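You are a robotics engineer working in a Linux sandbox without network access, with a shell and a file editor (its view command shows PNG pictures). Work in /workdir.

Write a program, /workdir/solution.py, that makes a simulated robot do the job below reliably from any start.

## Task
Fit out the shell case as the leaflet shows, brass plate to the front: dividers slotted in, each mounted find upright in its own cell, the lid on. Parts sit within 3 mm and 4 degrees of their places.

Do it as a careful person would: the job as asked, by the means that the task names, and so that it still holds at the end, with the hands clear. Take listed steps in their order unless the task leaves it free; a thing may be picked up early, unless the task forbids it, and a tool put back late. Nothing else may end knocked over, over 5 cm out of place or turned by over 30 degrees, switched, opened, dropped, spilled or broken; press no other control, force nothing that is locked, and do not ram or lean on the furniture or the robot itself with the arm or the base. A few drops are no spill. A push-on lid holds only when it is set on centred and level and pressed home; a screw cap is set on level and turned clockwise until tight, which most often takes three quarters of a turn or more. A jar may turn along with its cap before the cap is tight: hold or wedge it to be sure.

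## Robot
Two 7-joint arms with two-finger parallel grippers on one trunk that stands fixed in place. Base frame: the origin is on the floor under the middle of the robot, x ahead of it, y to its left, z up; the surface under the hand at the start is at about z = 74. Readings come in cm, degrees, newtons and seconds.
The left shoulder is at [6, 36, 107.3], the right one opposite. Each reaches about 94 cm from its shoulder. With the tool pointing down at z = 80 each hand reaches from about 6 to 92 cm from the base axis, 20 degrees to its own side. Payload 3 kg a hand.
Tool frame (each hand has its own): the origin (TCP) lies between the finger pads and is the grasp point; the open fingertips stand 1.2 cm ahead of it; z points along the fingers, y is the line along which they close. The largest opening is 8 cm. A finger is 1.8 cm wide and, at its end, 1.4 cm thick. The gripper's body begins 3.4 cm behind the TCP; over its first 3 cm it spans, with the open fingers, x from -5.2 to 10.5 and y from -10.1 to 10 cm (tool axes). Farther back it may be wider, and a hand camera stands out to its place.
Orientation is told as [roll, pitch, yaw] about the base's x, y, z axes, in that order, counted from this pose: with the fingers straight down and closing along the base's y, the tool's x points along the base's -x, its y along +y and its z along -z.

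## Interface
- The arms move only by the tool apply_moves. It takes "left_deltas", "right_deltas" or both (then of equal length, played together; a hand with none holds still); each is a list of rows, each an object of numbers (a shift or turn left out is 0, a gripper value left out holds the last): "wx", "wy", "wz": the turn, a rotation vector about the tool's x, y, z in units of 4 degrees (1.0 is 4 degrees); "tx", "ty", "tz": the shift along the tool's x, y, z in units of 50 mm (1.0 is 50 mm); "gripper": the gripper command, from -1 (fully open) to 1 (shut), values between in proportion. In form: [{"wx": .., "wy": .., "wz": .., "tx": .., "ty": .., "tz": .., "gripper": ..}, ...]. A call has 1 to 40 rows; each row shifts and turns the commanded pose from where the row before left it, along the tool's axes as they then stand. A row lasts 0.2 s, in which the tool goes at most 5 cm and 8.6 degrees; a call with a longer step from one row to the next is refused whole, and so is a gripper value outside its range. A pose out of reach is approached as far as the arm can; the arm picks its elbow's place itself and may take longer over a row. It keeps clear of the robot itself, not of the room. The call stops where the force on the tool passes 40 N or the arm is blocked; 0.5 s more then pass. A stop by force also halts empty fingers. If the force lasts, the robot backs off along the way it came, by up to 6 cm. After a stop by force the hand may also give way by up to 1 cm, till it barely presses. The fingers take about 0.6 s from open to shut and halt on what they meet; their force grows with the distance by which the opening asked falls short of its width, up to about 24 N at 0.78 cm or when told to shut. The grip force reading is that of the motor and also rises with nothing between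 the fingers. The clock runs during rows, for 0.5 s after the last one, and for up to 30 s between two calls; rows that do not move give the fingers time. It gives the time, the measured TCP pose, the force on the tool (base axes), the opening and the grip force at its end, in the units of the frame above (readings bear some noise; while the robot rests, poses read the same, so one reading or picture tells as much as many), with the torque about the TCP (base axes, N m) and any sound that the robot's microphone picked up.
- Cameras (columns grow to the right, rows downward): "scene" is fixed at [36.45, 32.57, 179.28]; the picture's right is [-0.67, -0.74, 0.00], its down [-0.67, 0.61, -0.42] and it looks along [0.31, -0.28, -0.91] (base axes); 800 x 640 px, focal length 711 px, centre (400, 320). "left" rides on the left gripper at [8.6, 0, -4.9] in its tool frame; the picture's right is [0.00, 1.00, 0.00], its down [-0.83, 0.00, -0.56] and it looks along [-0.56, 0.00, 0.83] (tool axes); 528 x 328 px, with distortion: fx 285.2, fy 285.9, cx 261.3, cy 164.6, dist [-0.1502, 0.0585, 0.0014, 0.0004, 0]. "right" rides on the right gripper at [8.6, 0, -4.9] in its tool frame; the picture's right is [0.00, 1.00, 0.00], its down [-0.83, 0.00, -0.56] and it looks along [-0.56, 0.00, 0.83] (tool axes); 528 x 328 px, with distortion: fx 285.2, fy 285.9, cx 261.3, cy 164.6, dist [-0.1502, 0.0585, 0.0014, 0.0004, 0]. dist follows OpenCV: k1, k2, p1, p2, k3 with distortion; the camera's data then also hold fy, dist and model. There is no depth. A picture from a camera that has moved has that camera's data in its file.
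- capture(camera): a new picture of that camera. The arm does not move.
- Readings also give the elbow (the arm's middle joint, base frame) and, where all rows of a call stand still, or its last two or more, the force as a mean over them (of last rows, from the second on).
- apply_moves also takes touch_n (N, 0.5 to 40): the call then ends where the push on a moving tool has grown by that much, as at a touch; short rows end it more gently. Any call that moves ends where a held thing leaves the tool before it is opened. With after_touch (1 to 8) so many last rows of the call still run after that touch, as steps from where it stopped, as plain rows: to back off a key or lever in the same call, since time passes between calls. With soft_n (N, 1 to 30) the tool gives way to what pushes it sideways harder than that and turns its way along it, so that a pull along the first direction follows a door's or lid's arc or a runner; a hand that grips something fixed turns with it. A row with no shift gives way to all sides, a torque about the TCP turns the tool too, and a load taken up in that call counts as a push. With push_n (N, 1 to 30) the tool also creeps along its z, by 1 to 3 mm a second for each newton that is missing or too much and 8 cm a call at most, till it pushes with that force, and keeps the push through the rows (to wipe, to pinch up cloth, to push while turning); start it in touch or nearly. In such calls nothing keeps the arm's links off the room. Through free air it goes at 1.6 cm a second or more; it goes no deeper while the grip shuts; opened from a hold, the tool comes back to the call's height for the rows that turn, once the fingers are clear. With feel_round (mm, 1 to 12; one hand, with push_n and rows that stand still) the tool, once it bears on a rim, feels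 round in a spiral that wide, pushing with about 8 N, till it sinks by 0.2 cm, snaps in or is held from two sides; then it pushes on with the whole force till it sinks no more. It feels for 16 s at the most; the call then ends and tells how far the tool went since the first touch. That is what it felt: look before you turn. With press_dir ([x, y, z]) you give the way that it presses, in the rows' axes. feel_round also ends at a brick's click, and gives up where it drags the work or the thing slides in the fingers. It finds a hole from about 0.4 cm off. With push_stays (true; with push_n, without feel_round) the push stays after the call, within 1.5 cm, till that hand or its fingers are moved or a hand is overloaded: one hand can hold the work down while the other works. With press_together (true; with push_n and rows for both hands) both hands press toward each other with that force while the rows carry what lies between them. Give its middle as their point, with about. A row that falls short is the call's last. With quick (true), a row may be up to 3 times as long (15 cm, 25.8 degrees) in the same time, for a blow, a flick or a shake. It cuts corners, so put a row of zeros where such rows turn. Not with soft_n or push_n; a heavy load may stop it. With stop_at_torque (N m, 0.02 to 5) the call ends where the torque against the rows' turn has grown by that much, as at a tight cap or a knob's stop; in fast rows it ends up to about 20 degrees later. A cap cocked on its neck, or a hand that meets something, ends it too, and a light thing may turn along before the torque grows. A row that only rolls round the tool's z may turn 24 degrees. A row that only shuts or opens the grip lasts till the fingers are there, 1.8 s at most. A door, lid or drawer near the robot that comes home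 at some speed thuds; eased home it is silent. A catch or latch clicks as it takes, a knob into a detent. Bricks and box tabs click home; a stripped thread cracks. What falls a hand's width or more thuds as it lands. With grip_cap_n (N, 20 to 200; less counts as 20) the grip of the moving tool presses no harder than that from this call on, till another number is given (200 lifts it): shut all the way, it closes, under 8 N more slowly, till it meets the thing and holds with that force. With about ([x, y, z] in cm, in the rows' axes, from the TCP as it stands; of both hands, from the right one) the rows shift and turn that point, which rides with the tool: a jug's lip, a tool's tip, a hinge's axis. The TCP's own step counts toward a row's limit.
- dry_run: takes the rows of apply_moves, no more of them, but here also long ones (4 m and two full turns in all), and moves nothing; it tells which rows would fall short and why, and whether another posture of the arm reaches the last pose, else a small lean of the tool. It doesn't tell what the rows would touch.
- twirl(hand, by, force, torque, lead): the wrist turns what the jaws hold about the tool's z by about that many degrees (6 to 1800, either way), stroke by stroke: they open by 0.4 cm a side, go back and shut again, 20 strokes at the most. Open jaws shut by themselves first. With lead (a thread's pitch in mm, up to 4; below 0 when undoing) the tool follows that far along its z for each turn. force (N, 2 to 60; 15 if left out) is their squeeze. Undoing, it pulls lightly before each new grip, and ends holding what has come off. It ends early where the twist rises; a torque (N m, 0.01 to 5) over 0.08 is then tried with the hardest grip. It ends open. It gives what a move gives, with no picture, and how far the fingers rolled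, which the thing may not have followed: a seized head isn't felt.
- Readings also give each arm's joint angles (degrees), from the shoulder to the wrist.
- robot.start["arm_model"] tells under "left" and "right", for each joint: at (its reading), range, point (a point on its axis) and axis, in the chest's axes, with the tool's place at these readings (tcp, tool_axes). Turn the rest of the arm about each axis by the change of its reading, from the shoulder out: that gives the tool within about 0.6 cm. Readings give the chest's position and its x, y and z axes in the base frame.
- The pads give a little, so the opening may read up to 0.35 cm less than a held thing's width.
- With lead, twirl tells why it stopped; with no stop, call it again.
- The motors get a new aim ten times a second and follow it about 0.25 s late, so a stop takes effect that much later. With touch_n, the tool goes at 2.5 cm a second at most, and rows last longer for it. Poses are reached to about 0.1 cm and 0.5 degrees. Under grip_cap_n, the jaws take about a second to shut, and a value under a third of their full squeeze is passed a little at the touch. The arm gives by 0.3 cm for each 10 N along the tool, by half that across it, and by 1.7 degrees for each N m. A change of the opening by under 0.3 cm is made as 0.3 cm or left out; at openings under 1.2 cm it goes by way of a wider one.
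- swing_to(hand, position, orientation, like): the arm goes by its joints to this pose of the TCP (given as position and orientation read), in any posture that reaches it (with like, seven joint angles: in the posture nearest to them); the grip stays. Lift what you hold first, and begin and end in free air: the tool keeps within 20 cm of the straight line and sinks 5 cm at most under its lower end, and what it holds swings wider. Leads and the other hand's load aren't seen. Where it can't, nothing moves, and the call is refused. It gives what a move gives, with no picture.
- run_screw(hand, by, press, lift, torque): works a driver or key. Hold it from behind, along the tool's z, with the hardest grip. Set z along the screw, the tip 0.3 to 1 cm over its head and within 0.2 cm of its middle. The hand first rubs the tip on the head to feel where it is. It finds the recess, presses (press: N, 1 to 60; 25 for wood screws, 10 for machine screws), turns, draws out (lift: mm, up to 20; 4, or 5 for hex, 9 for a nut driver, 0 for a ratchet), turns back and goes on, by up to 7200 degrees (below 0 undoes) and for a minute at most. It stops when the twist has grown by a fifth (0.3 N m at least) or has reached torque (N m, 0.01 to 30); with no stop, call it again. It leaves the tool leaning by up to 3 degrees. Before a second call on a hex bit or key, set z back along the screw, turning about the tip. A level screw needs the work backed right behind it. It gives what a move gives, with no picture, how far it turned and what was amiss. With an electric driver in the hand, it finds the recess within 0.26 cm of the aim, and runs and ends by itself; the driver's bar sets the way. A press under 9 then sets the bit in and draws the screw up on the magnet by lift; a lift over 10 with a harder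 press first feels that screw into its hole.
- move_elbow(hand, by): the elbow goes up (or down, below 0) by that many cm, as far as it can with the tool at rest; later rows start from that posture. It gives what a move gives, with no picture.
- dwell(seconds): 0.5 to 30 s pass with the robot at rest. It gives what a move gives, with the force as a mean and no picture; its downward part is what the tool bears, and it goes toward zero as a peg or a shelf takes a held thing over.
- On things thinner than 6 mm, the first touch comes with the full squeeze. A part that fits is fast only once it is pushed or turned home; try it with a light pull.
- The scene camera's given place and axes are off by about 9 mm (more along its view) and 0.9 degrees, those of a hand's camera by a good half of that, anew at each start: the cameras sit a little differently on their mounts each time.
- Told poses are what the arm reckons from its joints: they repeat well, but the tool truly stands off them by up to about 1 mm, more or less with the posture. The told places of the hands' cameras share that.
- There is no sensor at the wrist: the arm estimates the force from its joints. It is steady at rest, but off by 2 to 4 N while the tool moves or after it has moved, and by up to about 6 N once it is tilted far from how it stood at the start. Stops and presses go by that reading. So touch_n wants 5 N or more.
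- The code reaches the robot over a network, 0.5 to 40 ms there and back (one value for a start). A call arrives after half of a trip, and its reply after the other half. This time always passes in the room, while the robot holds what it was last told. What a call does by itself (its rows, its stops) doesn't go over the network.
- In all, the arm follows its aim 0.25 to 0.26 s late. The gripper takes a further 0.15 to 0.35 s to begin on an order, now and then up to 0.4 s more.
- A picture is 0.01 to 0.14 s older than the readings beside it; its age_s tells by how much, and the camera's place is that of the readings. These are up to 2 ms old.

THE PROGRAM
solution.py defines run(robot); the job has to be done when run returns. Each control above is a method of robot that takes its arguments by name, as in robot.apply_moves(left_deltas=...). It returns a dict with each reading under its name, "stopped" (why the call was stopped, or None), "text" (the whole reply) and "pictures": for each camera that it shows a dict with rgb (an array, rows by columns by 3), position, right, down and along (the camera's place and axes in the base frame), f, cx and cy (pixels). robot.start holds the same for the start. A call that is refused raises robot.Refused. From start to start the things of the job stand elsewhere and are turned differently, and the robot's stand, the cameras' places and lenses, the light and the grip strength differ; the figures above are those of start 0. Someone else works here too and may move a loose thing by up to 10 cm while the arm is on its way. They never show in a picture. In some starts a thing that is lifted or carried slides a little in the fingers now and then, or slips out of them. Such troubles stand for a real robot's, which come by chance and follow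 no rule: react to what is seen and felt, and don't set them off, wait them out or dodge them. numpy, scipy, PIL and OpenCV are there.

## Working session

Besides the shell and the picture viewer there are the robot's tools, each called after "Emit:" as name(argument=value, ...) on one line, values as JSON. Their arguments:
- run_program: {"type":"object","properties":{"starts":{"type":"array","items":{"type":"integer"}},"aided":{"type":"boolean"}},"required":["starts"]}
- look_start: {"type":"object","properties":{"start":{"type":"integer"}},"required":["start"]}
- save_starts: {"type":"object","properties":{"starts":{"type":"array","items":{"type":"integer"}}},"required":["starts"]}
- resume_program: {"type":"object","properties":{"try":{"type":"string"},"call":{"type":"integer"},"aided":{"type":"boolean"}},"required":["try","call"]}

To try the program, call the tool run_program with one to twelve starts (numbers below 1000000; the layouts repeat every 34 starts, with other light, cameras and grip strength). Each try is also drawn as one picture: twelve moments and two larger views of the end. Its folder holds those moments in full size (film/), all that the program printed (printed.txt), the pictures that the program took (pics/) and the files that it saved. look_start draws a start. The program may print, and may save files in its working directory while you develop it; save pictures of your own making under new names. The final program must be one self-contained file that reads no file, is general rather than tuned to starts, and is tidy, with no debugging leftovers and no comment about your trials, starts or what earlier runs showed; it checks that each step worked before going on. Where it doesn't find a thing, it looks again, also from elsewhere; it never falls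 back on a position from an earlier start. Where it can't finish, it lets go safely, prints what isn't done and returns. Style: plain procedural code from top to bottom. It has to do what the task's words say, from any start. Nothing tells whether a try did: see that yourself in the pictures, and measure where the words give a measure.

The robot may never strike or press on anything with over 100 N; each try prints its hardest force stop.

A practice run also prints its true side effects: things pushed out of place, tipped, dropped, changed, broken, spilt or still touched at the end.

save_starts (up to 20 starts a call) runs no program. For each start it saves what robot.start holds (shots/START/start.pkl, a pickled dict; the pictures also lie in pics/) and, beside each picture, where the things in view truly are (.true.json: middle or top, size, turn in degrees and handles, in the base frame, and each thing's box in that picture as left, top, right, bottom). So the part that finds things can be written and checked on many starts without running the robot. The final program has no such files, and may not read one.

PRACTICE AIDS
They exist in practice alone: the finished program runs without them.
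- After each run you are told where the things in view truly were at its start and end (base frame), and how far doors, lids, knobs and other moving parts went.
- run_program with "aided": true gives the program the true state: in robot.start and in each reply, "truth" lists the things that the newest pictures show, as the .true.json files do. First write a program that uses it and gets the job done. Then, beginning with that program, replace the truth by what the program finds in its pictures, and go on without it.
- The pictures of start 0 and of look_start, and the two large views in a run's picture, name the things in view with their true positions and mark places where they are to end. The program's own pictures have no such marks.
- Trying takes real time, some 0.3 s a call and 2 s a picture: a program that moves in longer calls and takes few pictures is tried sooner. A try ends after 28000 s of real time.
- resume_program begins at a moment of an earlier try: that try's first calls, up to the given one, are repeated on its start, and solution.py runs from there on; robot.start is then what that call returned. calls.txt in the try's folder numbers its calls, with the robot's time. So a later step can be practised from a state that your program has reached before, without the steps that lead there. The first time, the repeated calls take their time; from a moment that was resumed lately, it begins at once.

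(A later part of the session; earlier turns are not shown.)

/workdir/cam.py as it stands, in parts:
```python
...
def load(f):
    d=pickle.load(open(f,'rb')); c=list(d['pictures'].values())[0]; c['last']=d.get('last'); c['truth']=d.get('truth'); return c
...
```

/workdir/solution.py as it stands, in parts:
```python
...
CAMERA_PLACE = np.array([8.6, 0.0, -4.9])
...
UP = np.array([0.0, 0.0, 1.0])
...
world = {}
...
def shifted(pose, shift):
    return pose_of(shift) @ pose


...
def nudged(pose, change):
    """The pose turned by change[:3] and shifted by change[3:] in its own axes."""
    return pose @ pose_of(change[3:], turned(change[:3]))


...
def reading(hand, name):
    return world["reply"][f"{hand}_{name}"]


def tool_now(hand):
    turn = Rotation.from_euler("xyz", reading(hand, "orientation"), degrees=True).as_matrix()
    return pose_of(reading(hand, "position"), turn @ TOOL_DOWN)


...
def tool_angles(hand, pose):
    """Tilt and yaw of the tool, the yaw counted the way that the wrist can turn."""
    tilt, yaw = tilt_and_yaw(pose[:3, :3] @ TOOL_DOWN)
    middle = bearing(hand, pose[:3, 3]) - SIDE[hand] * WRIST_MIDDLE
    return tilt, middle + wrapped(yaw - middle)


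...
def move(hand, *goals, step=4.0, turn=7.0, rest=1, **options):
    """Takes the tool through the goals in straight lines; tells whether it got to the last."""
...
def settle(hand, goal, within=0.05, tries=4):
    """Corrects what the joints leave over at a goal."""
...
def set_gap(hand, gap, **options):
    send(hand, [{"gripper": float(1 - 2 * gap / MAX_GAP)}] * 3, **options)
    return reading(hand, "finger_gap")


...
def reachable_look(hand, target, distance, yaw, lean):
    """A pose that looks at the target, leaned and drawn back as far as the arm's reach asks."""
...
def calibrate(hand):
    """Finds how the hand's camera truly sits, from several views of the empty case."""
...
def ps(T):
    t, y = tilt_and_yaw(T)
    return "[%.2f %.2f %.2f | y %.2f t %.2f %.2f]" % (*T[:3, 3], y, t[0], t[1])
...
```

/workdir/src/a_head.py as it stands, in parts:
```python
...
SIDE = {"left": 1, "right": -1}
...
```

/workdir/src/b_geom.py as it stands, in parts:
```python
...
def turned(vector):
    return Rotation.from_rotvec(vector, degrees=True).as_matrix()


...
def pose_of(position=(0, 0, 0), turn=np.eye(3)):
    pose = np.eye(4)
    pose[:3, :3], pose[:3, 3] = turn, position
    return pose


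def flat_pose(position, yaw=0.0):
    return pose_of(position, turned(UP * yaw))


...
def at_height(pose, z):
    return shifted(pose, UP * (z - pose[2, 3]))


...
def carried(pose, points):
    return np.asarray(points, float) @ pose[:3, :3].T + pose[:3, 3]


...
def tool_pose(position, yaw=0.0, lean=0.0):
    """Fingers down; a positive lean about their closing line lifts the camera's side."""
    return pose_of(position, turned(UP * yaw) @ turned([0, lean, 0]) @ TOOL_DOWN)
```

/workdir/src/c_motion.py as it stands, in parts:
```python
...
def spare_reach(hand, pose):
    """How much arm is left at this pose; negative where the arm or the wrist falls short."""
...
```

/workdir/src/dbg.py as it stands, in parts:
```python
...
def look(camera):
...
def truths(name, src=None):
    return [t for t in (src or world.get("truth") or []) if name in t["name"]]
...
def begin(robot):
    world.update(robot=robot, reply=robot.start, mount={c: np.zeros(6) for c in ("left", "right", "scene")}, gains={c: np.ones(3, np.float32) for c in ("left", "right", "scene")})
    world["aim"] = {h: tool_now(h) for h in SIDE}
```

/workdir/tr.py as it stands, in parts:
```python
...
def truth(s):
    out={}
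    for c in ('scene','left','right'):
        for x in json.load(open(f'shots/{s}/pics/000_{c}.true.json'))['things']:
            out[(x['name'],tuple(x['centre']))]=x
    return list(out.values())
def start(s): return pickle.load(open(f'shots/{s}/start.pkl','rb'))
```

Emit:
resume_program(try="006_start0", call=108, aided=true)

```text
start 0: the program ran to its end; ended at 347 s after 144 calls; force stops 2, the hardest at 48 N; side effects: none; picture: runs/007_start0/film.png
truly, at the start (base frame, cm): long divider middle [81.1, 39.0, 76.1], turned -84.0 degrees; short divider middle [82.6, -18.5, 76.1], turned -90.0 degrees; long divider middle [85.9, 39.5, 76.1], turned -84.0 degrees; short divider middle [87.4, -18.5, 76.1], turned -90.0 degrees; mounted pink scallop middle [68.3, -26.3, 75.8], turned -90.0 degrees; mounted green sea glass middle [55.1, -14.5, 75.4], turned -27.0 degrees; mounted white sand dollar middle [77.3, -16.6, 75.7], turned 2.0 degrees; mounted brown cockle middle [56.9, -30.8, 75.9], turned 47.0 degrees; mounted orange starfish middle [76.7, -10.0, 75.8], turned -107.0 degrees; mounted purple scallop middle [60.4, -21.1, 75.8], turned -44.0 degrees; mounted blue sea glass middle [75.2, -24.9, 75.6], turned -112.0 degrees; mounted beige whelk middle [68.3, -10.7, 76.1], turned -44.0 degrees; mounted yellow cockle middle [68.3, -18.5, 75.9], turned -113.0 degrees; glazed case lid middle [66.2, 37.4, 76.5], turned -84.0 degrees; mounted shell board middle [72.8, -18.5, 74.8], turned -90.0 degrees; shell case middle [73.8, 9.5, 76.3], turned -90.0 degrees
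truly, at the end (base frame, cm): long divider middle [76.7, 9.5, 76.5], turned -89.0 degrees; short divider middle [73.6, 12.9, 76.5], turned -179.0 degrees; long divider middle [70.5, 9.4, 76.5], turned -89.0 degrees; short divider middle [87.4, -18.5, 76.1], turned -90.0 degrees; mounted pink scallop middle [68.3, -26.3, 75.8], turned -90.0 degrees; mounted green sea glass middle [55.1, -14.5, 75.4], turned -27.0 degrees; mounted white sand dollar middle [77.3, -16.6, 75.7], turned 2.0 degrees; mounted brown cockle middle [56.9, -30.8, 75.9], turned 47.0 degrees; mounted orange starfish middle [76.7, -10.0, 75.8], turned -107.0 degrees; mounted purple scallop middle [60.4, -21.1, 75.8], turned -44.0 degrees; mounted blue sea glass middle [75.2, -24.9, 75.6], turned -112.0 degrees; mounted beige whelk middle [68.3, -10.7, 76.1], turned -44.0 degrees; mounted yellow cockle middle [68.3, -18.5, 75.9], turned -113.0 degrees; glazed case lid middle [66.2, 37.4, 76.5], turned -84.0 degrees; shell case middle [73.6, 9.5, 76.3], turned -89.0 degrees; mounted shell board middle [72.8, -18.5, 74.8], turned -90.0 degrees
[64, 13] 0 rms [0.2  0.3  0.04 0.05 0.04 0.04] y [0.07 0.04 0.05 0.05 0.04 0.05 0.02] yaw [-0.  -0.   0.1 -0.  -0.  -0.  -0. ]
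[64, 13] 0.5 rms [0.14 0.19 0.06 0.04 0.03 0.02] y [ 0.01  0.03 -0.    0.03 -0.05  0.01  0.03] yaw [-0.  -0.   0.1 -0.   0.1 -0.  -0. ]
[64, 13] 0.8 rms [0.17 0.17 0.04 0.03 0.02 0.04] y [ 0.01  0.02  0.01 -0.04 -0.02  0.02  0.  ] yaw [-0.  -0.  -0.  -0.   0.1 -0.  -0. ]
[66, 0] 0 rms [0.27 0.2  0.1  0.03 0.02 0.08] y [ 0.04  0.03  0.04 -0.03  0.01  0.   -0.01] yaw [0.1 0.1 0.1 0.1 0.1 0.1 0.1]
[66, 0] 0.5 rms [0.19 0.17 0.07 0.04 0.04 0.03] y [ 0.01  0.02  0.05  0.04 -0.06  0.   -0.03] yaw [ 0.1 -0.  -0.   0.1  0.1  0.1 -0. ]
[66, 0] 0.8 rms [0.19 0.17 0.   0.01 0.01 0.03] y [ 0.01 -0.01  0.01 -0.01  0.01  0.03  0.  ] yaw [-0. -0. -0. -0. -0. -0. -0.]
[72, 4] 0 rms [0.3  0.22 0.   0.01 0.05 0.09] y [0.04 0.06 0.07 0.04 0.06 0.03 0.02] yaw [-0. -0. -0. -0. -0. -0. -0.]
[72, 4] 0.5 rms [0.22 0.2  0.   0.02 0.04 0.06] y [ 0.05  0.07 -0.06 -0.02 -0.03 -0.01  0.03] yaw [-0. -0. -0. -0. -0. -0. -0.]
[72, 4] 0.8 rms [0.19 0.19 0.   0.02 0.02 0.03] y [-0.01  0.02 -0.02 -0.01 -0.01 -0.03  0.  ] yaw [-0. -0. -0. -0. -0. -0. -0.]
case 1 [73.56 9.39 74.00 | y 0.66 t 0.00 0.00] 0.97
(-6.2, 7) 38 gap 4.03 tip above floor 1.64 [-6.13  7.05] [-0.3 -0.7  0.2]
case 2 [73.57 9.42 74.00 | y 0.75 t 0.00 0.00] 0.96
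(-6.2, 7) -38 gap 4.03 tip above floor 2.60 [-6.22  7.01] [ 0.3  0.1 -1.8]
case 3 [73.54 9.39 74.00 | y 0.81 t 0.00 0.00] 0.96
(-6.2, 7) 30 gap 4.07 tip above floor 3.40 [-6.03  6.97] [ 2.4 -1.1 -8.8]
case 4 [73.56 9.39 74.00 | y 0.78 t 0.00 0.00] 0.96
(-6.2, 7) 45 gap 4.03 tip above floor 3.39 [-6.08  6.97] [  2.3  -1.9 -11.3]
case 5 [73.53 9.40 74.00 | y 0.81 t 0.00 0.00] 0.96
case 6 [73.54 9.41 74.00 | y 0.80 t 0.00 0.00] 0.97
(0, 7) 38 gap 4.03 tip above floor 2.62 [0.05 6.99] [-0.2  0.3 -2.9]
case 7 [73.51 9.37 74.00 | y 0.77 t 0.00 0.00] 0.97
(0, 7) -38 gap 4.03 tip above floor 2.60 [0.   6.99] [-0.1 -0.1 -0.8]
case 8 [73.55 9.39 74.00 | y 0.78 t 0.00 0.00] 0.96
```

```bash
cd /workdir && cat tr.py && ls runs/004_start0 runs/005_start0 | head -70 && python3 - <<'E'
import cv2,numpy as np,pickle
ims=[]
for s in (1,5,12,20):
    d=pickle.load(open(f'shots/{s}/start.pkl','rb'))
    ims.append(d['pictures']['scene']['rgb'][:,:,::-1])
cv2.imwrite('v/a.png',np.vstack([np.hstack(ims[:2]),np.hstack(ims[2:])]))
E
```

```text
import json,pickle,numpy as np
def truth(s):
    out={}
    for c in ('scene','left','right'):
        for x in json.load(open(f'shots/{s}/pics/000_{c}.true.json'))['things']:
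            out[(x['name'],tuple(x['centre']))]=x
    return list(out.values())
def start(s): return pickle.load(open(f'shots/{s}/start.pkl','rb'))
runs/004_start0:
calls.txt
case_a.pkl
case_a.png
case_b.pkl
case_b.png
case_c.pkl
case_c.png
case_d.pkl
case_d.png
case_e.pkl
case_e.png
case_f.pkl
case_f.png
film
film.png
finds_a.pkl
finds_a.png
finds_b.pkl
finds_b.png
finds_c.pkl
finds_c.png
hand_a.pkl
hand_a.png
hand_b.pkl
hand_b.png
leaf_a.pkl
leaf_a.png
lid_a.pkl
lid_a.png
lid_b.pkl
lid_b.png
long_a.pkl
long_a.png
long_b.pkl
long_b.png
long_c.pkl
long_c.png
pics
printed.txt
scene_a.pkl
scene_a.png
short_a.pkl
short_a.png
solution.py

runs/005_start0:
calls.txt
film
film.png
leaf_b.pkl
leaf_b.png
left_cal0.pkl
left_cal0.png
left_cal1.pkl
left_cal1.png
left_cal10.pkl
left_cal10.png
left_cal11.pkl
left_cal11.png
left_cal2.pkl
left_cal2.png
left_cal3.pkl
left_cal3.png
left_cal4.pkl
left_cal4.png
left_cal5.pkl
left_cal5.png
left_cal6.pkl
left_cal6.png
```

View /workdir/v/a.png

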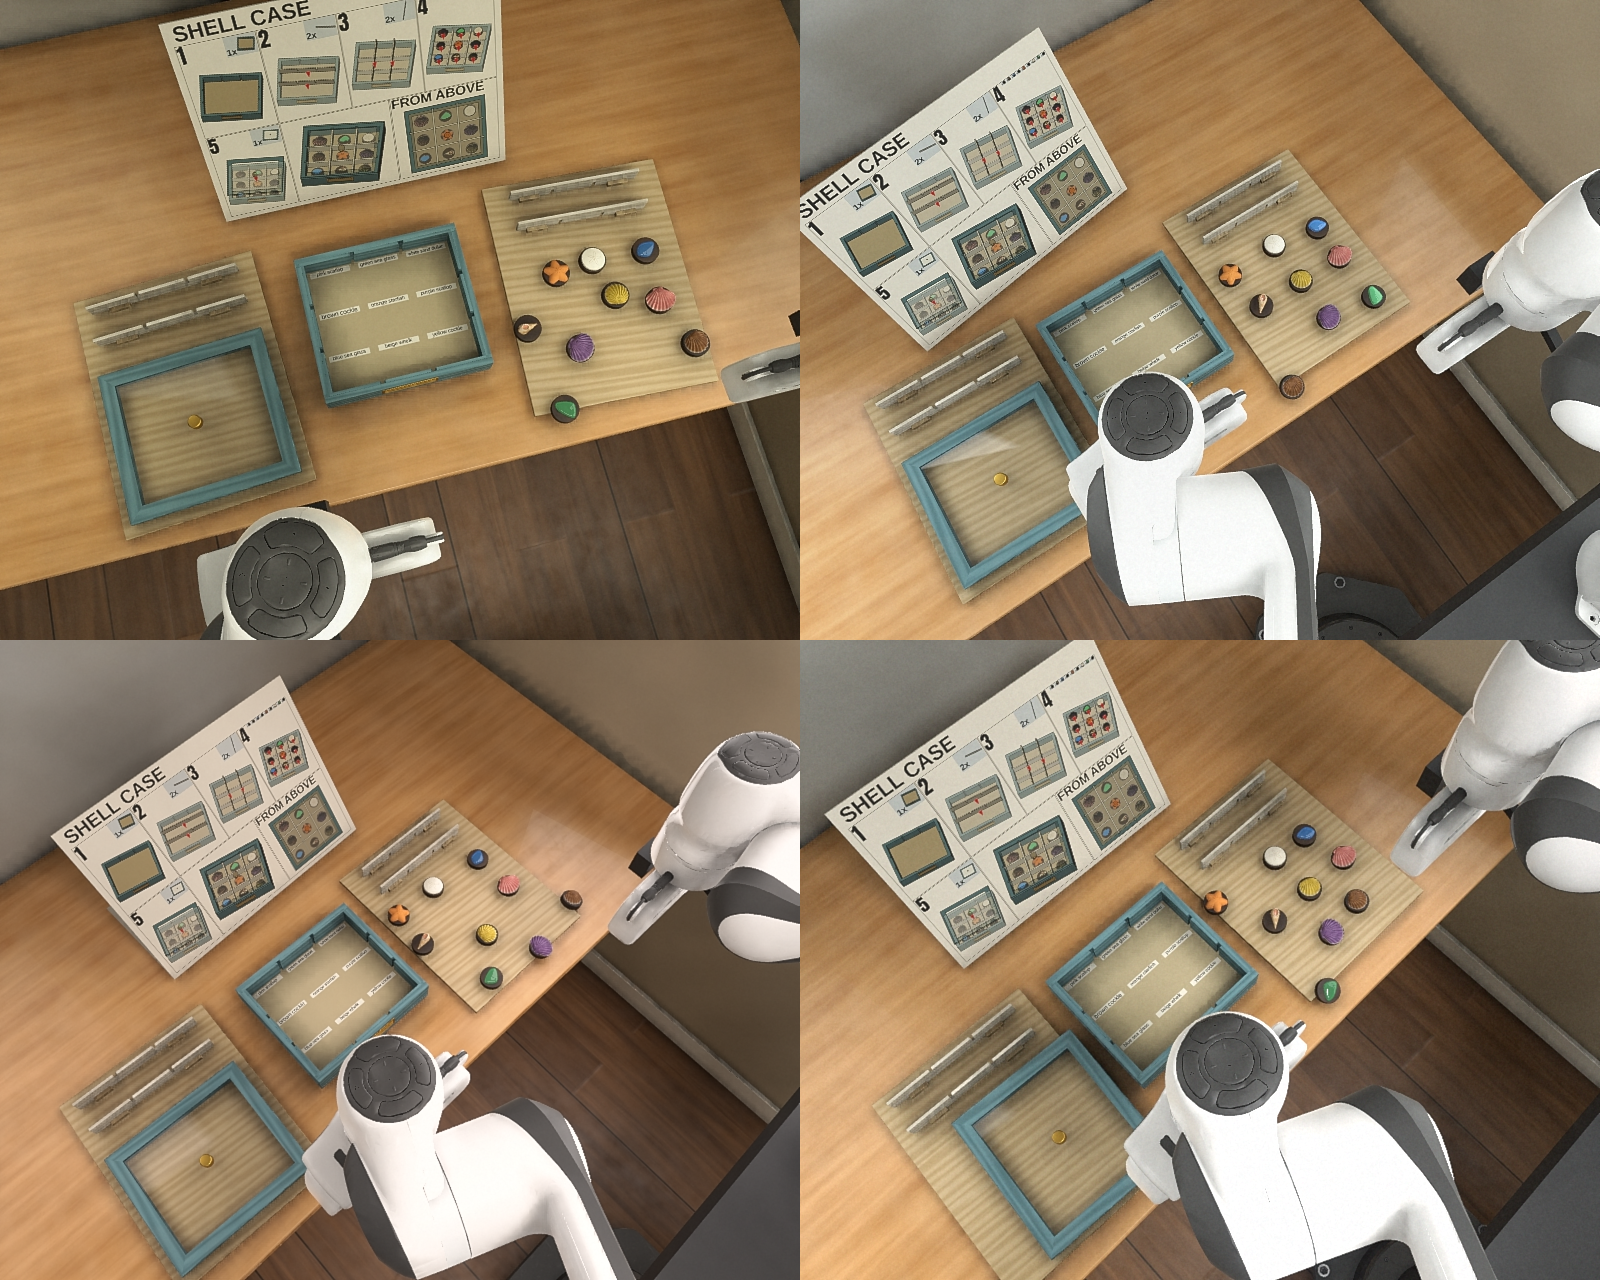

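```bash
cd /workdir && python3 - <<'E'
import cv2,numpy as np
n=['finds_a','finds_b','finds_c','long_a','long_b','short_a','lid_a','lid_b','case_c']
ims=[cv2.imread(f'runs/004_start0/{k}.png') for k in n]
ims=[cv2.resize(i,(528,328)) for i in ims]
cv2.imwrite('v/a.png',np.vstack([np.hstack(ims[i:i+3]) for i in (0,3,6)]))
E
python3 - <<'E'
import pickle
d=pickle.load(open('/workdir/runs/004_start0/finds_a.pkl','rb'))
print(type(d), d.keys() if isinstance(d,dict) else len(d))
E
```

```text
<class 'dict'> dict_keys(['stopped', 'text', 'taken', 'truth', 'pictures', 'last'])
```

View /workdir/v/a.png

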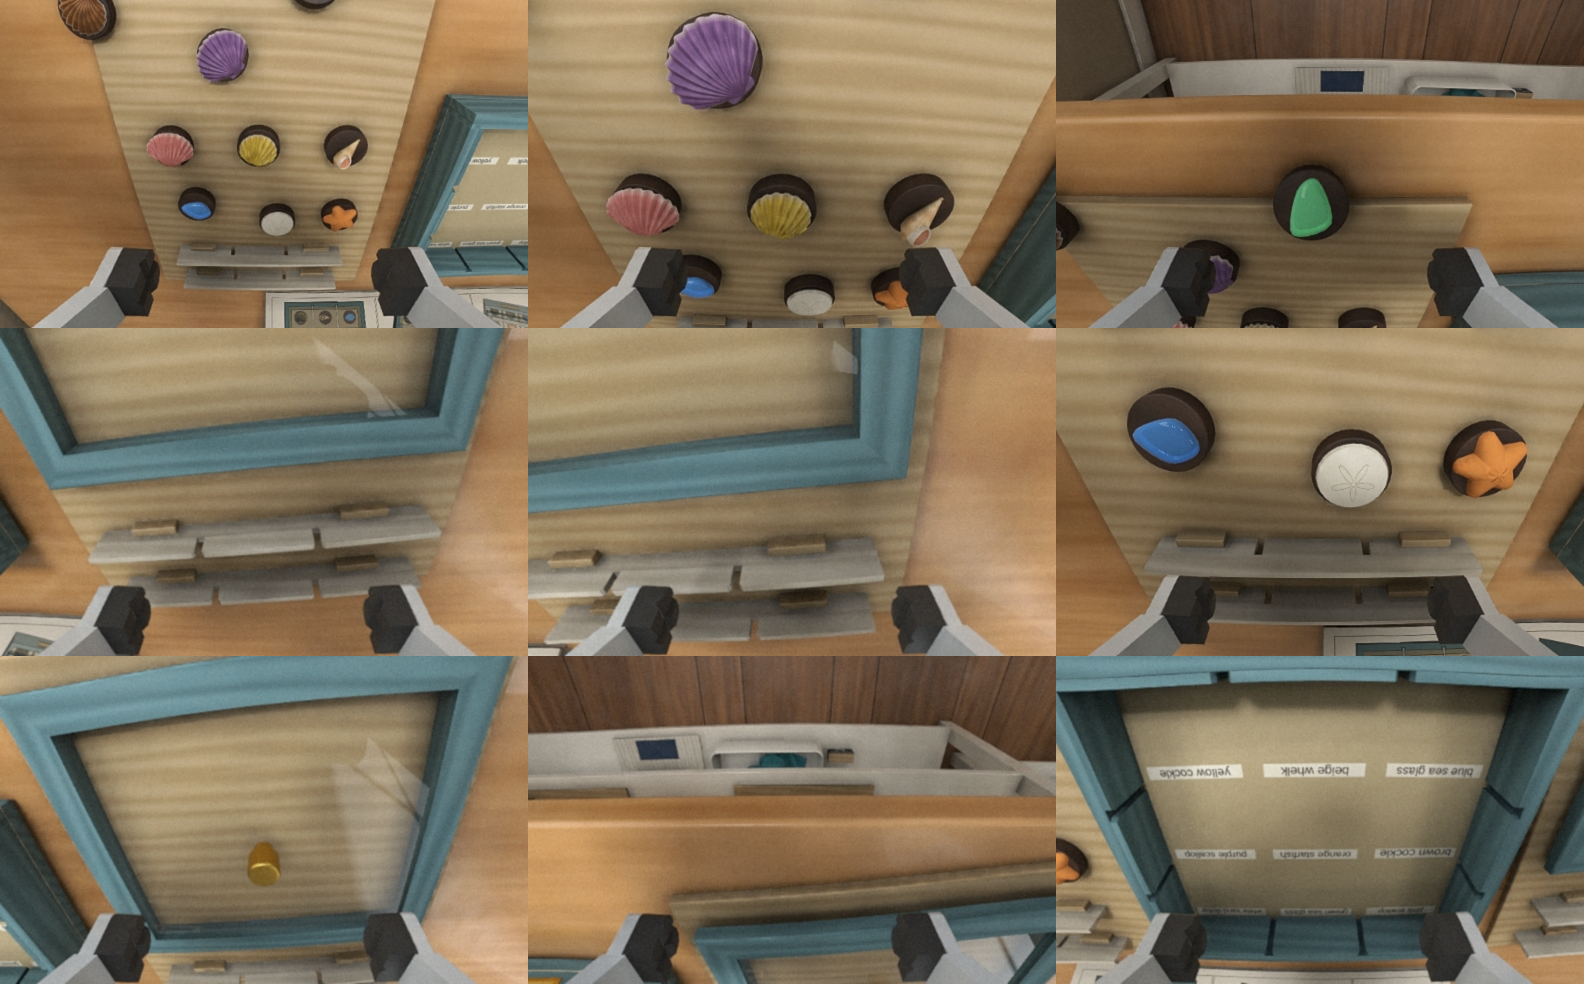

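```bash
cd /workdir && cat > t3.py <<'E'
from dv import *
from tr import *
def need(hand,pos,yawd):
    D=flat_pose(pos,yawd)
    best=99
    for lean in np.arange(0,40,1.0):
        G=D@pose_of((0,0,0),turned([0,-lean,0])@tool_pose([0,0,0],-SIDE[hand]*90)[:3,:3])
        if spare_reach(hand,at_height(G,79.5))>0.3: return lean
    return 99
for s in range(34):
    T=truth(s); g=lambda n:[t for t in T if n in t['name']]
    c=g('shell case'); c=np.array(c[0]['centre']) if c else None
    L=sorted(g('long div'),key=lambda t:t['centre'][0]); S=sorted(g('short div'),key=lambda t:t['centre'][0])
    nl=[need('left',t['centre'][:2]+[77.4],t['yaw']+90) for t in L]
    ns=[need('right',np.array(t['centre'][:2]+[77.4])+[0,-2,0],t['yaw']+90) for t in S]
    lid=g('lid'); lid=[t for t in lid if 'board' not in t['name']]
    txt=''
    if c is not None:
        # free pull
        pts=[]
        for t in lid:
            P=flat_pose(t['centre'],t['yaw']+90)
            u=np.linspace(-1,1,60)
            for a,b in ((u,1+0*u),(u,-1+0*u),(1+0*u,u),(-1+0*u,u)): pts.append(carried(P,np.c_[a*10.3,b*11.5,0*a]))
        lidgap=min([ (p[:,1]-c[1]-11.5)[(p[:,0]>c[0]-10.3-8)&(p[:,0]<c[0]+10.3)].min(initial=99) for p in pts],default=99)
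        F=[t for t in T if t['name'].startswith('mounted') and 'board' not in t['name']]
        fg=min(c[1]-11.5-t['centre'][1]-2.0 for t in F)
        til=[(t['name'][8:12],round(t['centre'][0]-c[0]),round(t['centre'][1]-c[1]),t['tilt']) for t in F if t['tilt']>3]
        txt='lidgap %.1f findgap %.1f %s lidyaw %s'%(lidgap,fg,til,[t['yaw']+90 for t in lid])
    print(s,c[:2] if c is not None else None,'long',nl,'short',ns,txt)
E
python3 t3.py | sed 's/np.float64//g'
```

```text
0 [73.8  9.5] long [(0.0), (0.0)] short [(0.0), (9.0)] lidgap 3.9 findgap 6.0 [('gree', -19, -24, 21)] lidyaw [6.0]
1 None long [(0.0), (14.0)] short [(4.0), (20.0)] 
2 [73.8 14.5] long [(0.0), (1.0)] short [(0.0), (13.0)] lidgap 5.1 findgap 3.6 [] lidyaw [5.0]
3 [73.8 -5.5] long [(0.0), (5.0)] short [(0.0), (5.0)] lidgap 4.0 findgap 1.0 [('gree', -14, -14, 24)] lidyaw [3.0]
4 [73.8  4.5] long [(0.0), (0.0)] short [(0.0), (7.0)] lidgap 4.5 findgap 1.9 [] lidyaw [83.0]
5 [73.8  4.5] long [(0.0), (2.0)] short [(0.0), (7.0)] lidgap 3.8 findgap 3.1 [('brow', -19, -17, 18)] lidyaw [-1.0]
6 None long [(0.0), (0.0)] short [(0.0), (7.0)] 
7 [73.8  4.5] long [(0.0), (0.0)] short [(0.0), (1.0)] lidgap 2.6 findgap 2.1 [] lidyaw [4.0]
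8 [73.8  4.5] long [(0.0), (2.0)] short [(0.0), (7.0)] lidgap 6.1 findgap -2.3 [] lidyaw [-3.0]
9 [73.8 -0.5] long [(0.0), (3.0)] short [(0.0), (5.0)] lidgap 6.2 findgap 4.7 [('gree', -19, -21, 17)] lidyaw [268.0]
10 [73.8 -0.5] long [(0.0), (1.0)] short [(0.0), (5.0)] lidgap 7.8 findgap 5.5 [('brow', -19, -40, 22)] lidyaw [-1.0]
11 None long [(0.0), (2.0)] short [(0.0), (5.0)] 
12 [78.8  4.5] long [(1.0), (16.0)] short [(7.0), (25.0)] lidgap 7.3 findgap 3.4 [('brow', -15, -42, 18)] lidyaw [-2.0]
13 [73.8  4.5] long [(0.0), (0.0)] short [(0.0), (7.0)] lidgap 3.6 findgap 2.7 [('gree', -19, -20, 23), ('brow', -19, -40, 19)] lidyaw [-2.0]
14 [73.8 -0.5] long [(0.0), (1.0)] short [(0.0), (5.0)] lidgap 5.2 findgap 6.7 [('purp', -19, -23, 24)] lidyaw [-2.0]
15 [73.8 14.5] long [(0.0), (3.0)] short [(0.0), (13.0)] lidgap 6.9 findgap 5.5 [] lidyaw [1.0]
16 [73.8  4.5] long [(0.0), (4.0)] short [(0.0), (7.0)] lidgap 3.1 findgap 1.7 [('brow', -19, -40, 22), ('purp', -19, -30, 18)] lidyaw [74.0]
17 [73.8  4.5] long [(0.0), (1.0)] short [(0.0), (5.0)] lidgap 3.8 findgap 6.1 [('purp', 8, -42, 17)] lidyaw [2.0]
18 [73.8  9.5] long [(0.0), (1.0)] short [(0.0), (9.0)] lidgap 2.7 findgap 2.7 [('brow', -5, -42, 17)] lidyaw [86.0]
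19 None long [(0.0), (0.0)] short [(0.0), (7.0)] 
20 [73.8  4.5] long [(0.0), (0.0)] short [(0.0), (7.0)] lidgap 1.9 findgap 2.4 [('gree', -19, -18, 21)] lidyaw [87.0]
21 [73.8  4.5] long [(0.0), (0.0)] short [(0.0), (7.0)] lidgap 5.1 findgap 2.3 [('gree', -19, -21, 17), ('brow', -19, -34, 19)] lidyaw [-4.0]
22 [73.8  4.5] long [(0.0), (5.0)] short [(0.0), (7.0)] lidgap 1.3 findgap 1.4 [('gree', -19, -15, 17)] lidyaw [167.0]
23 [73.8 -0.5] long [(0.0), (0.0)] short [(0.0), (5.0)] lidgap 4.0 findgap 1.7 [] lidyaw [174.0]
24 [73.8  4.5] long [(0.0), (0.0)] short [(0.0), (7.0)] lidgap 2.3 findgap 2.2 [] lidyaw [253.0]
25 [73.8  9.5] long [(0.0), (1.0)] short [(0.0), (9.0)] lidgap 5.7 findgap 3.7 [('brow', 8, -42, 19)] lidyaw [0.0]
26 [73.8  4.5] long [(0.0), (3.0)] short [(0.0), (7.0)] lidgap 3.6 findgap 0.9 [('gree', -17, -14, 22), ('brow', -19, -36, 17)] lidyaw [-3.0]
27 [73.8  4.5] long [(0.0), (3.0)] short [(0.0), (7.0)] lidgap 4.9 findgap 1.2 [('gree', -19, -15, 17)] lidyaw [1.0]
28 [73.8  4.5] long [(0.0), (2.0)] short [(0.0), (7.0)] lidgap 4.2 findgap 1.0 [('gree', -16, -14, 23), ('brow', -11, -42, 18)] lidyaw [-5.0]
29 None long [(0.0), (2.0)] short [(0.0), (5.0)] 
30 [73.8 14.5] long [(0.0), (0.0)] short [(0.0), (13.0)] lidgap 4.9 findgap 1.6 [('purp', -19, -28, 21)] lidyaw [-5.0]
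31 [73.8  9.5] long [(0.0), (0.0)] short [(0.0), (9.0)] lidgap 6.9 findgap 3.0 [] lidyaw [-5.0]
32 [78.8  9.5] long [(1.0), (16.0)] short [(8.0), (26.0)] lidgap 5.2 findgap 2.6 [('brow', -19, -38, 24)] lidyaw [2.0]
33 [73.8  4.5] long [(0.0), (1.0)] short [(0.0), (7.0)] lidgap 4.2 findgap 5.3 [('brow', -14, -42, 24)] lidyaw [5.0]
```

```bash
cd /workdir && cat > e5.py <<'E'
def run(robot):
    begin(robot)
    h="right"
    D = flat_pose([87.4,-18.5,74.8], 0)
    def rep(tag):
        look(h); b=truths("shell board"); d=[t for t in truths("short div") if t["centre"][1]<-5]
        print(tag, "z %.2f"%tool_now(h)[2,3], "gap", reading(h,"finger_gap"), "F", reading(h,"wrist_force"), [(t["centre"],t["yaw"],t["tilt"]) for t in b+d])
    lean=LEAN
    G = D @ pose_of([0,0,0.5]) @ pose_of((0,0,0), turned([0,-7,0])) @ pose_of([0,-2,1.1]) @ pose_of((0,0,0), turned([0,7-lean,0])) @ tool_pose([0,0,1.2],90)
    print(spare_reach(h,G))
    set_gap(h,2.4); move(h, at_height(world["aim"][h],88), at_height(shifted(G,[-3,0,0]),88), nudged(G,[0,0,0,0,0,-3]), rest=3); move(h, G, step=1); settle(h,G); rep("at")
    set_gap(h,0); rep("shut")
    for k in range(7):
        move(h, shifted(world["aim"][h],[-0.03,0,0.3]), step=0.15); rep("lift")
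    move(h, shifted(world["aim"][h],[-0.5,0,2]), step=0.5); rep("lift")
E
cat > mk.sh <<'E'
#!/bin/bash
# usage: mk.sh experiment.py
cd /workdir; cat src/[a-z]_*.py src/dbg.py "$@" > solution.py; python3 -m py_compile solution.py
E
chmod +x mk.sh; echo "LEAN=22" > p.py; ./mk.sh e5.py p.py
```

```text
(no output)
```

Emit:
resume_program(try="006_start0", call=108, aided=true)

```text
start 0: the program ran to its end; ended at 187 s after 26 calls; force stops 0; side effects: case short2 is still touched; picture: runs/008_start0/film.png
truly, at the start (base frame, cm): long divider middle [81.1, 39.0, 76.1], turned -84.0 degrees; short divider middle [82.6, -18.5, 76.1], turned -90.0 degrees; long divider middle [85.9, 39.5, 76.1], turned -84.0 degrees; short divider middle [87.4, -18.5, 76.1], turned -90.0 degrees; mounted pink scallop middle [68.3, -26.3, 75.8], turned -90.0 degrees; mounted green sea glass middle [55.1, -14.5, 75.4], turned -27.0 degrees; mounted white sand dollar middle [77.3, -16.6, 75.7], turned 2.0 degrees; mounted brown cockle middle [56.9, -30.8, 75.9], turned 47.0 degrees; mounted orange starfish middle [76.7, -10.0, 75.8], turned -107.0 degrees; mounted purple scallop middle [60.4, -21.1, 75.8], turned -44.0 degrees; mounted blue sea glass middle [75.2, -24.9, 75.6], turned -112.0 degrees; mounted beige whelk middle [68.3, -10.7, 76.1], turned -44.0 degrees; mounted yellow cockle middle [68.3, -18.5, 75.9], turned -113.0 degrees; glazed case lid middle [66.2, 37.4, 76.5], turned -84.0 degrees; mounted shell board middle [72.8, -18.5, 74.8], turned -90.0 degrees; shell case middle [73.8, 9.5, 76.3], turned -90.0 degrees
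truly, at the end (base frame, cm): long divider middle [76.7, 9.5, 76.5], turned -89.0 degrees; short divider middle [73.6, 12.9, 76.5], turned -180.0 degrees; long divider middle [70.6, 9.4, 76.5], turned -89.0 degrees; short divider middle [86.7, -18.7, 79.7], turned -93.0 degrees; mounted pink scallop middle [68.0, -26.5, 76.6], turned -91.0 degrees; mounted green sea glass middle [54.9, -14.5, 75.4], turned -27.0 degrees; mounted white sand dollar middle [77.1, -17.0, 77.0], turned 1.0 degrees; mounted brown cockle middle [56.5, -30.8, 75.9], turned 46.0 degrees; mounted orange starfish middle [76.7, -10.4, 77.1], turned -108.0 degrees; mounted purple scallop middle [60.2, -21.2, 76.1], turned -45.0 degrees; mounted blue sea glass middle [74.9, -25.3, 76.8], turned -113.0 degrees; mounted beige whelk middle [68.2, -10.9, 76.8], turned -45.0 degrees; mounted yellow cockle middle [68.1, -18.7, 76.6], turned -114.0 degrees; glazed case lid middle [66.2, 37.4, 76.5], turned -84.0 degrees; mounted shell board middle [72.6, -18.8, 75.9], turned -91.0 degrees; shell case leaflet middle [103.1, 3.1, 87.3], turned -91.0 degrees
3.979865529997852
at z 77.55 gap 2.42 F [2.2, -1.5, 1.0] [([72.8, -18.5, 74.8], -90.0, 0), ([87.4, -18.5, 76.1], -90.0, 0)]
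shut z 77.57 gap 0.53 F [3.3, -1.8, 4.0] [([72.7, -18.5, 74.8], -90.0, 0), ([87.2, -18.5, 76.1], -90.0, 7)]
lift z 77.65 gap 0.53 F [1.5, -1.8, -1.3] [([72.6, -18.5, 74.9], -90.0, 0), ([87.1, -18.5, 76.2], -90.0, 7)]
lift z 78.04 gap 0.51 F [0.8, -2.0, -2.7] [([72.6, -18.5, 75.1], -90.0, 1), ([87.1, -18.5, 76.6], -90.0, 8)]
lift z 78.36 gap 0.51 F [2.2, -1.7, -2.9] [([72.6, -18.5, 75.3], -90.0, 1), ([87.1, -18.5, 76.9], -90.0, 8)]
lift z 78.59 gap 0.48 F [1.2, -1.2, -2.9] [([72.6, -18.5, 75.4], -90.0, 2), ([87.0, -18.5, 77.1], -90.0, 9)]
lift z 78.94 gap 0.48 F [2.2, -0.5, -2.7] [([72.7, -18.5, 75.3], -90.0, 1), ([87.1, -18.5, 77.4], -91.0, 9)]
lift z 79.30 gap 0.48 F [1.5, -2.1, -1.8] [([72.7, -18.6, 75.2], -90.0, 1), ([87.1, -18.6, 77.6], -91.0, 10)]
lift z 79.59 gap 0.46 F [2.7, -1.0, -1.9] [([72.8, -18.7, 75.1], -91.0, 1), ([87.1, -18.7, 77.8], -92.0, 12)]
lift z 81.72 gap 0.42 F [1.9, -1.3, -1.9] [([72.6, -18.8, 75.9], -91.0, 3), ([86.7, -18.7, 79.7], -93.0, 17)]
```

```bash
cd /workdir
cat > e6.py <<'E'
def park(h): move(h, at_height(world["aim"][h], max(92,world["aim"][h][2,3])), tool_pose([42, SIDE[h]*40, 100]))
def over(h, p, height):
    now = tool_angles(h, world["aim"][h])[1]
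    best=None
    for yaw in range(-180,181,15):
        P = tool_pose(np.array(p)+UP*height, yaw, 22) @ pose_of(-CAMERA_PLACE)
        if spare_reach(h,P)>2:
            c=abs(tool_angles(h,P)[1]-now)
            if best is None or c<best[0]: best=(c,P)
    return best[1]
def shot(h,P,tag):
    move(h, at_height(world["aim"][h],max(world["aim"][h][2,3],P[2,3],82)), at_height(P,max(P[2,3],82)), P, rest=3); world["tag"]=tag; v=look(h); print(v["n"],tag)
def run(robot):
    begin(robot)
    for h in SIDE: park(h)
    world["tag"]="scene"; look("scene"); T=world["truth"]; world["T0"]=T
    c=[t for t in T if t["name"]=="shell case"][0]
    world["case"] = flat_pose(c["centre"][:2]+[74], 0)
    for h,kind in (("right","short"),("left","long")):
        world["tag"]="cal"; print(h, calibrate(h), world["mount"][h], ps(world["case"]))
        if h=="right":
            F=[t for t in T if t["name"].startswith("mounted") and "board" not in t["name"]]
            m=np.mean([t["centre"] for t in F],0)
            shot(h, reachable_look(h,m,34,0,12), "overview")
            for t in sorted(F,key=lambda t:t["centre"][0]):
                shot(h, over(h,t["centre"][:2]+[76],12), "top "+t["name"])
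            for t in F[:9:3]:
                set_gap(h,5)
                P=tool_pose(t["centre"][:2]+[80.5],38)
                if spare_reach(h,P)>0: shot(h,P,"hover "+t["name"])
        else:
            t=[t for t in T if "case lid" in t["name"]][0]
            shot(h, reachable_look(h,t["centre"],27,0,12), "lid")
            shot(h, tool_pose(t["centre"][:2]+[82],t["yaw"]%90-45), "lid hover")
        Ds=sorted(truths(kind+" div",T), key=lambda t:t["centre"][0])
        m=np.mean([t["centre"] for t in Ds],0)
        set_gap(h,8)
        shot(h, reachable_look(h,m,24,0,0), kind+" overview")
        shot(h, reachable_look(h,m,18,0,-5), kind+" overview")
        set_gap(h,2.2)
        for t in Ds:
            D = flat_pose(t["centre"][:2]+[74.8], t["yaw"]+90)
            for lean in np.arange(0,35,1.0):
                G = D @ pose_of([0,SIDE[h]*2,6]) @ pose_of((0,0,0), turned([0,-lean,0])@tool_pose([0,0,0],-SIDE[h]*90)[:3,:3])
                if spare_reach(h,G)>0.4: break
            shot(h,G,kind+" hover %d"%lean)
        set_gap(h,8); park(h)
E
./mk.sh e6.py
```

```text
(no output)
```

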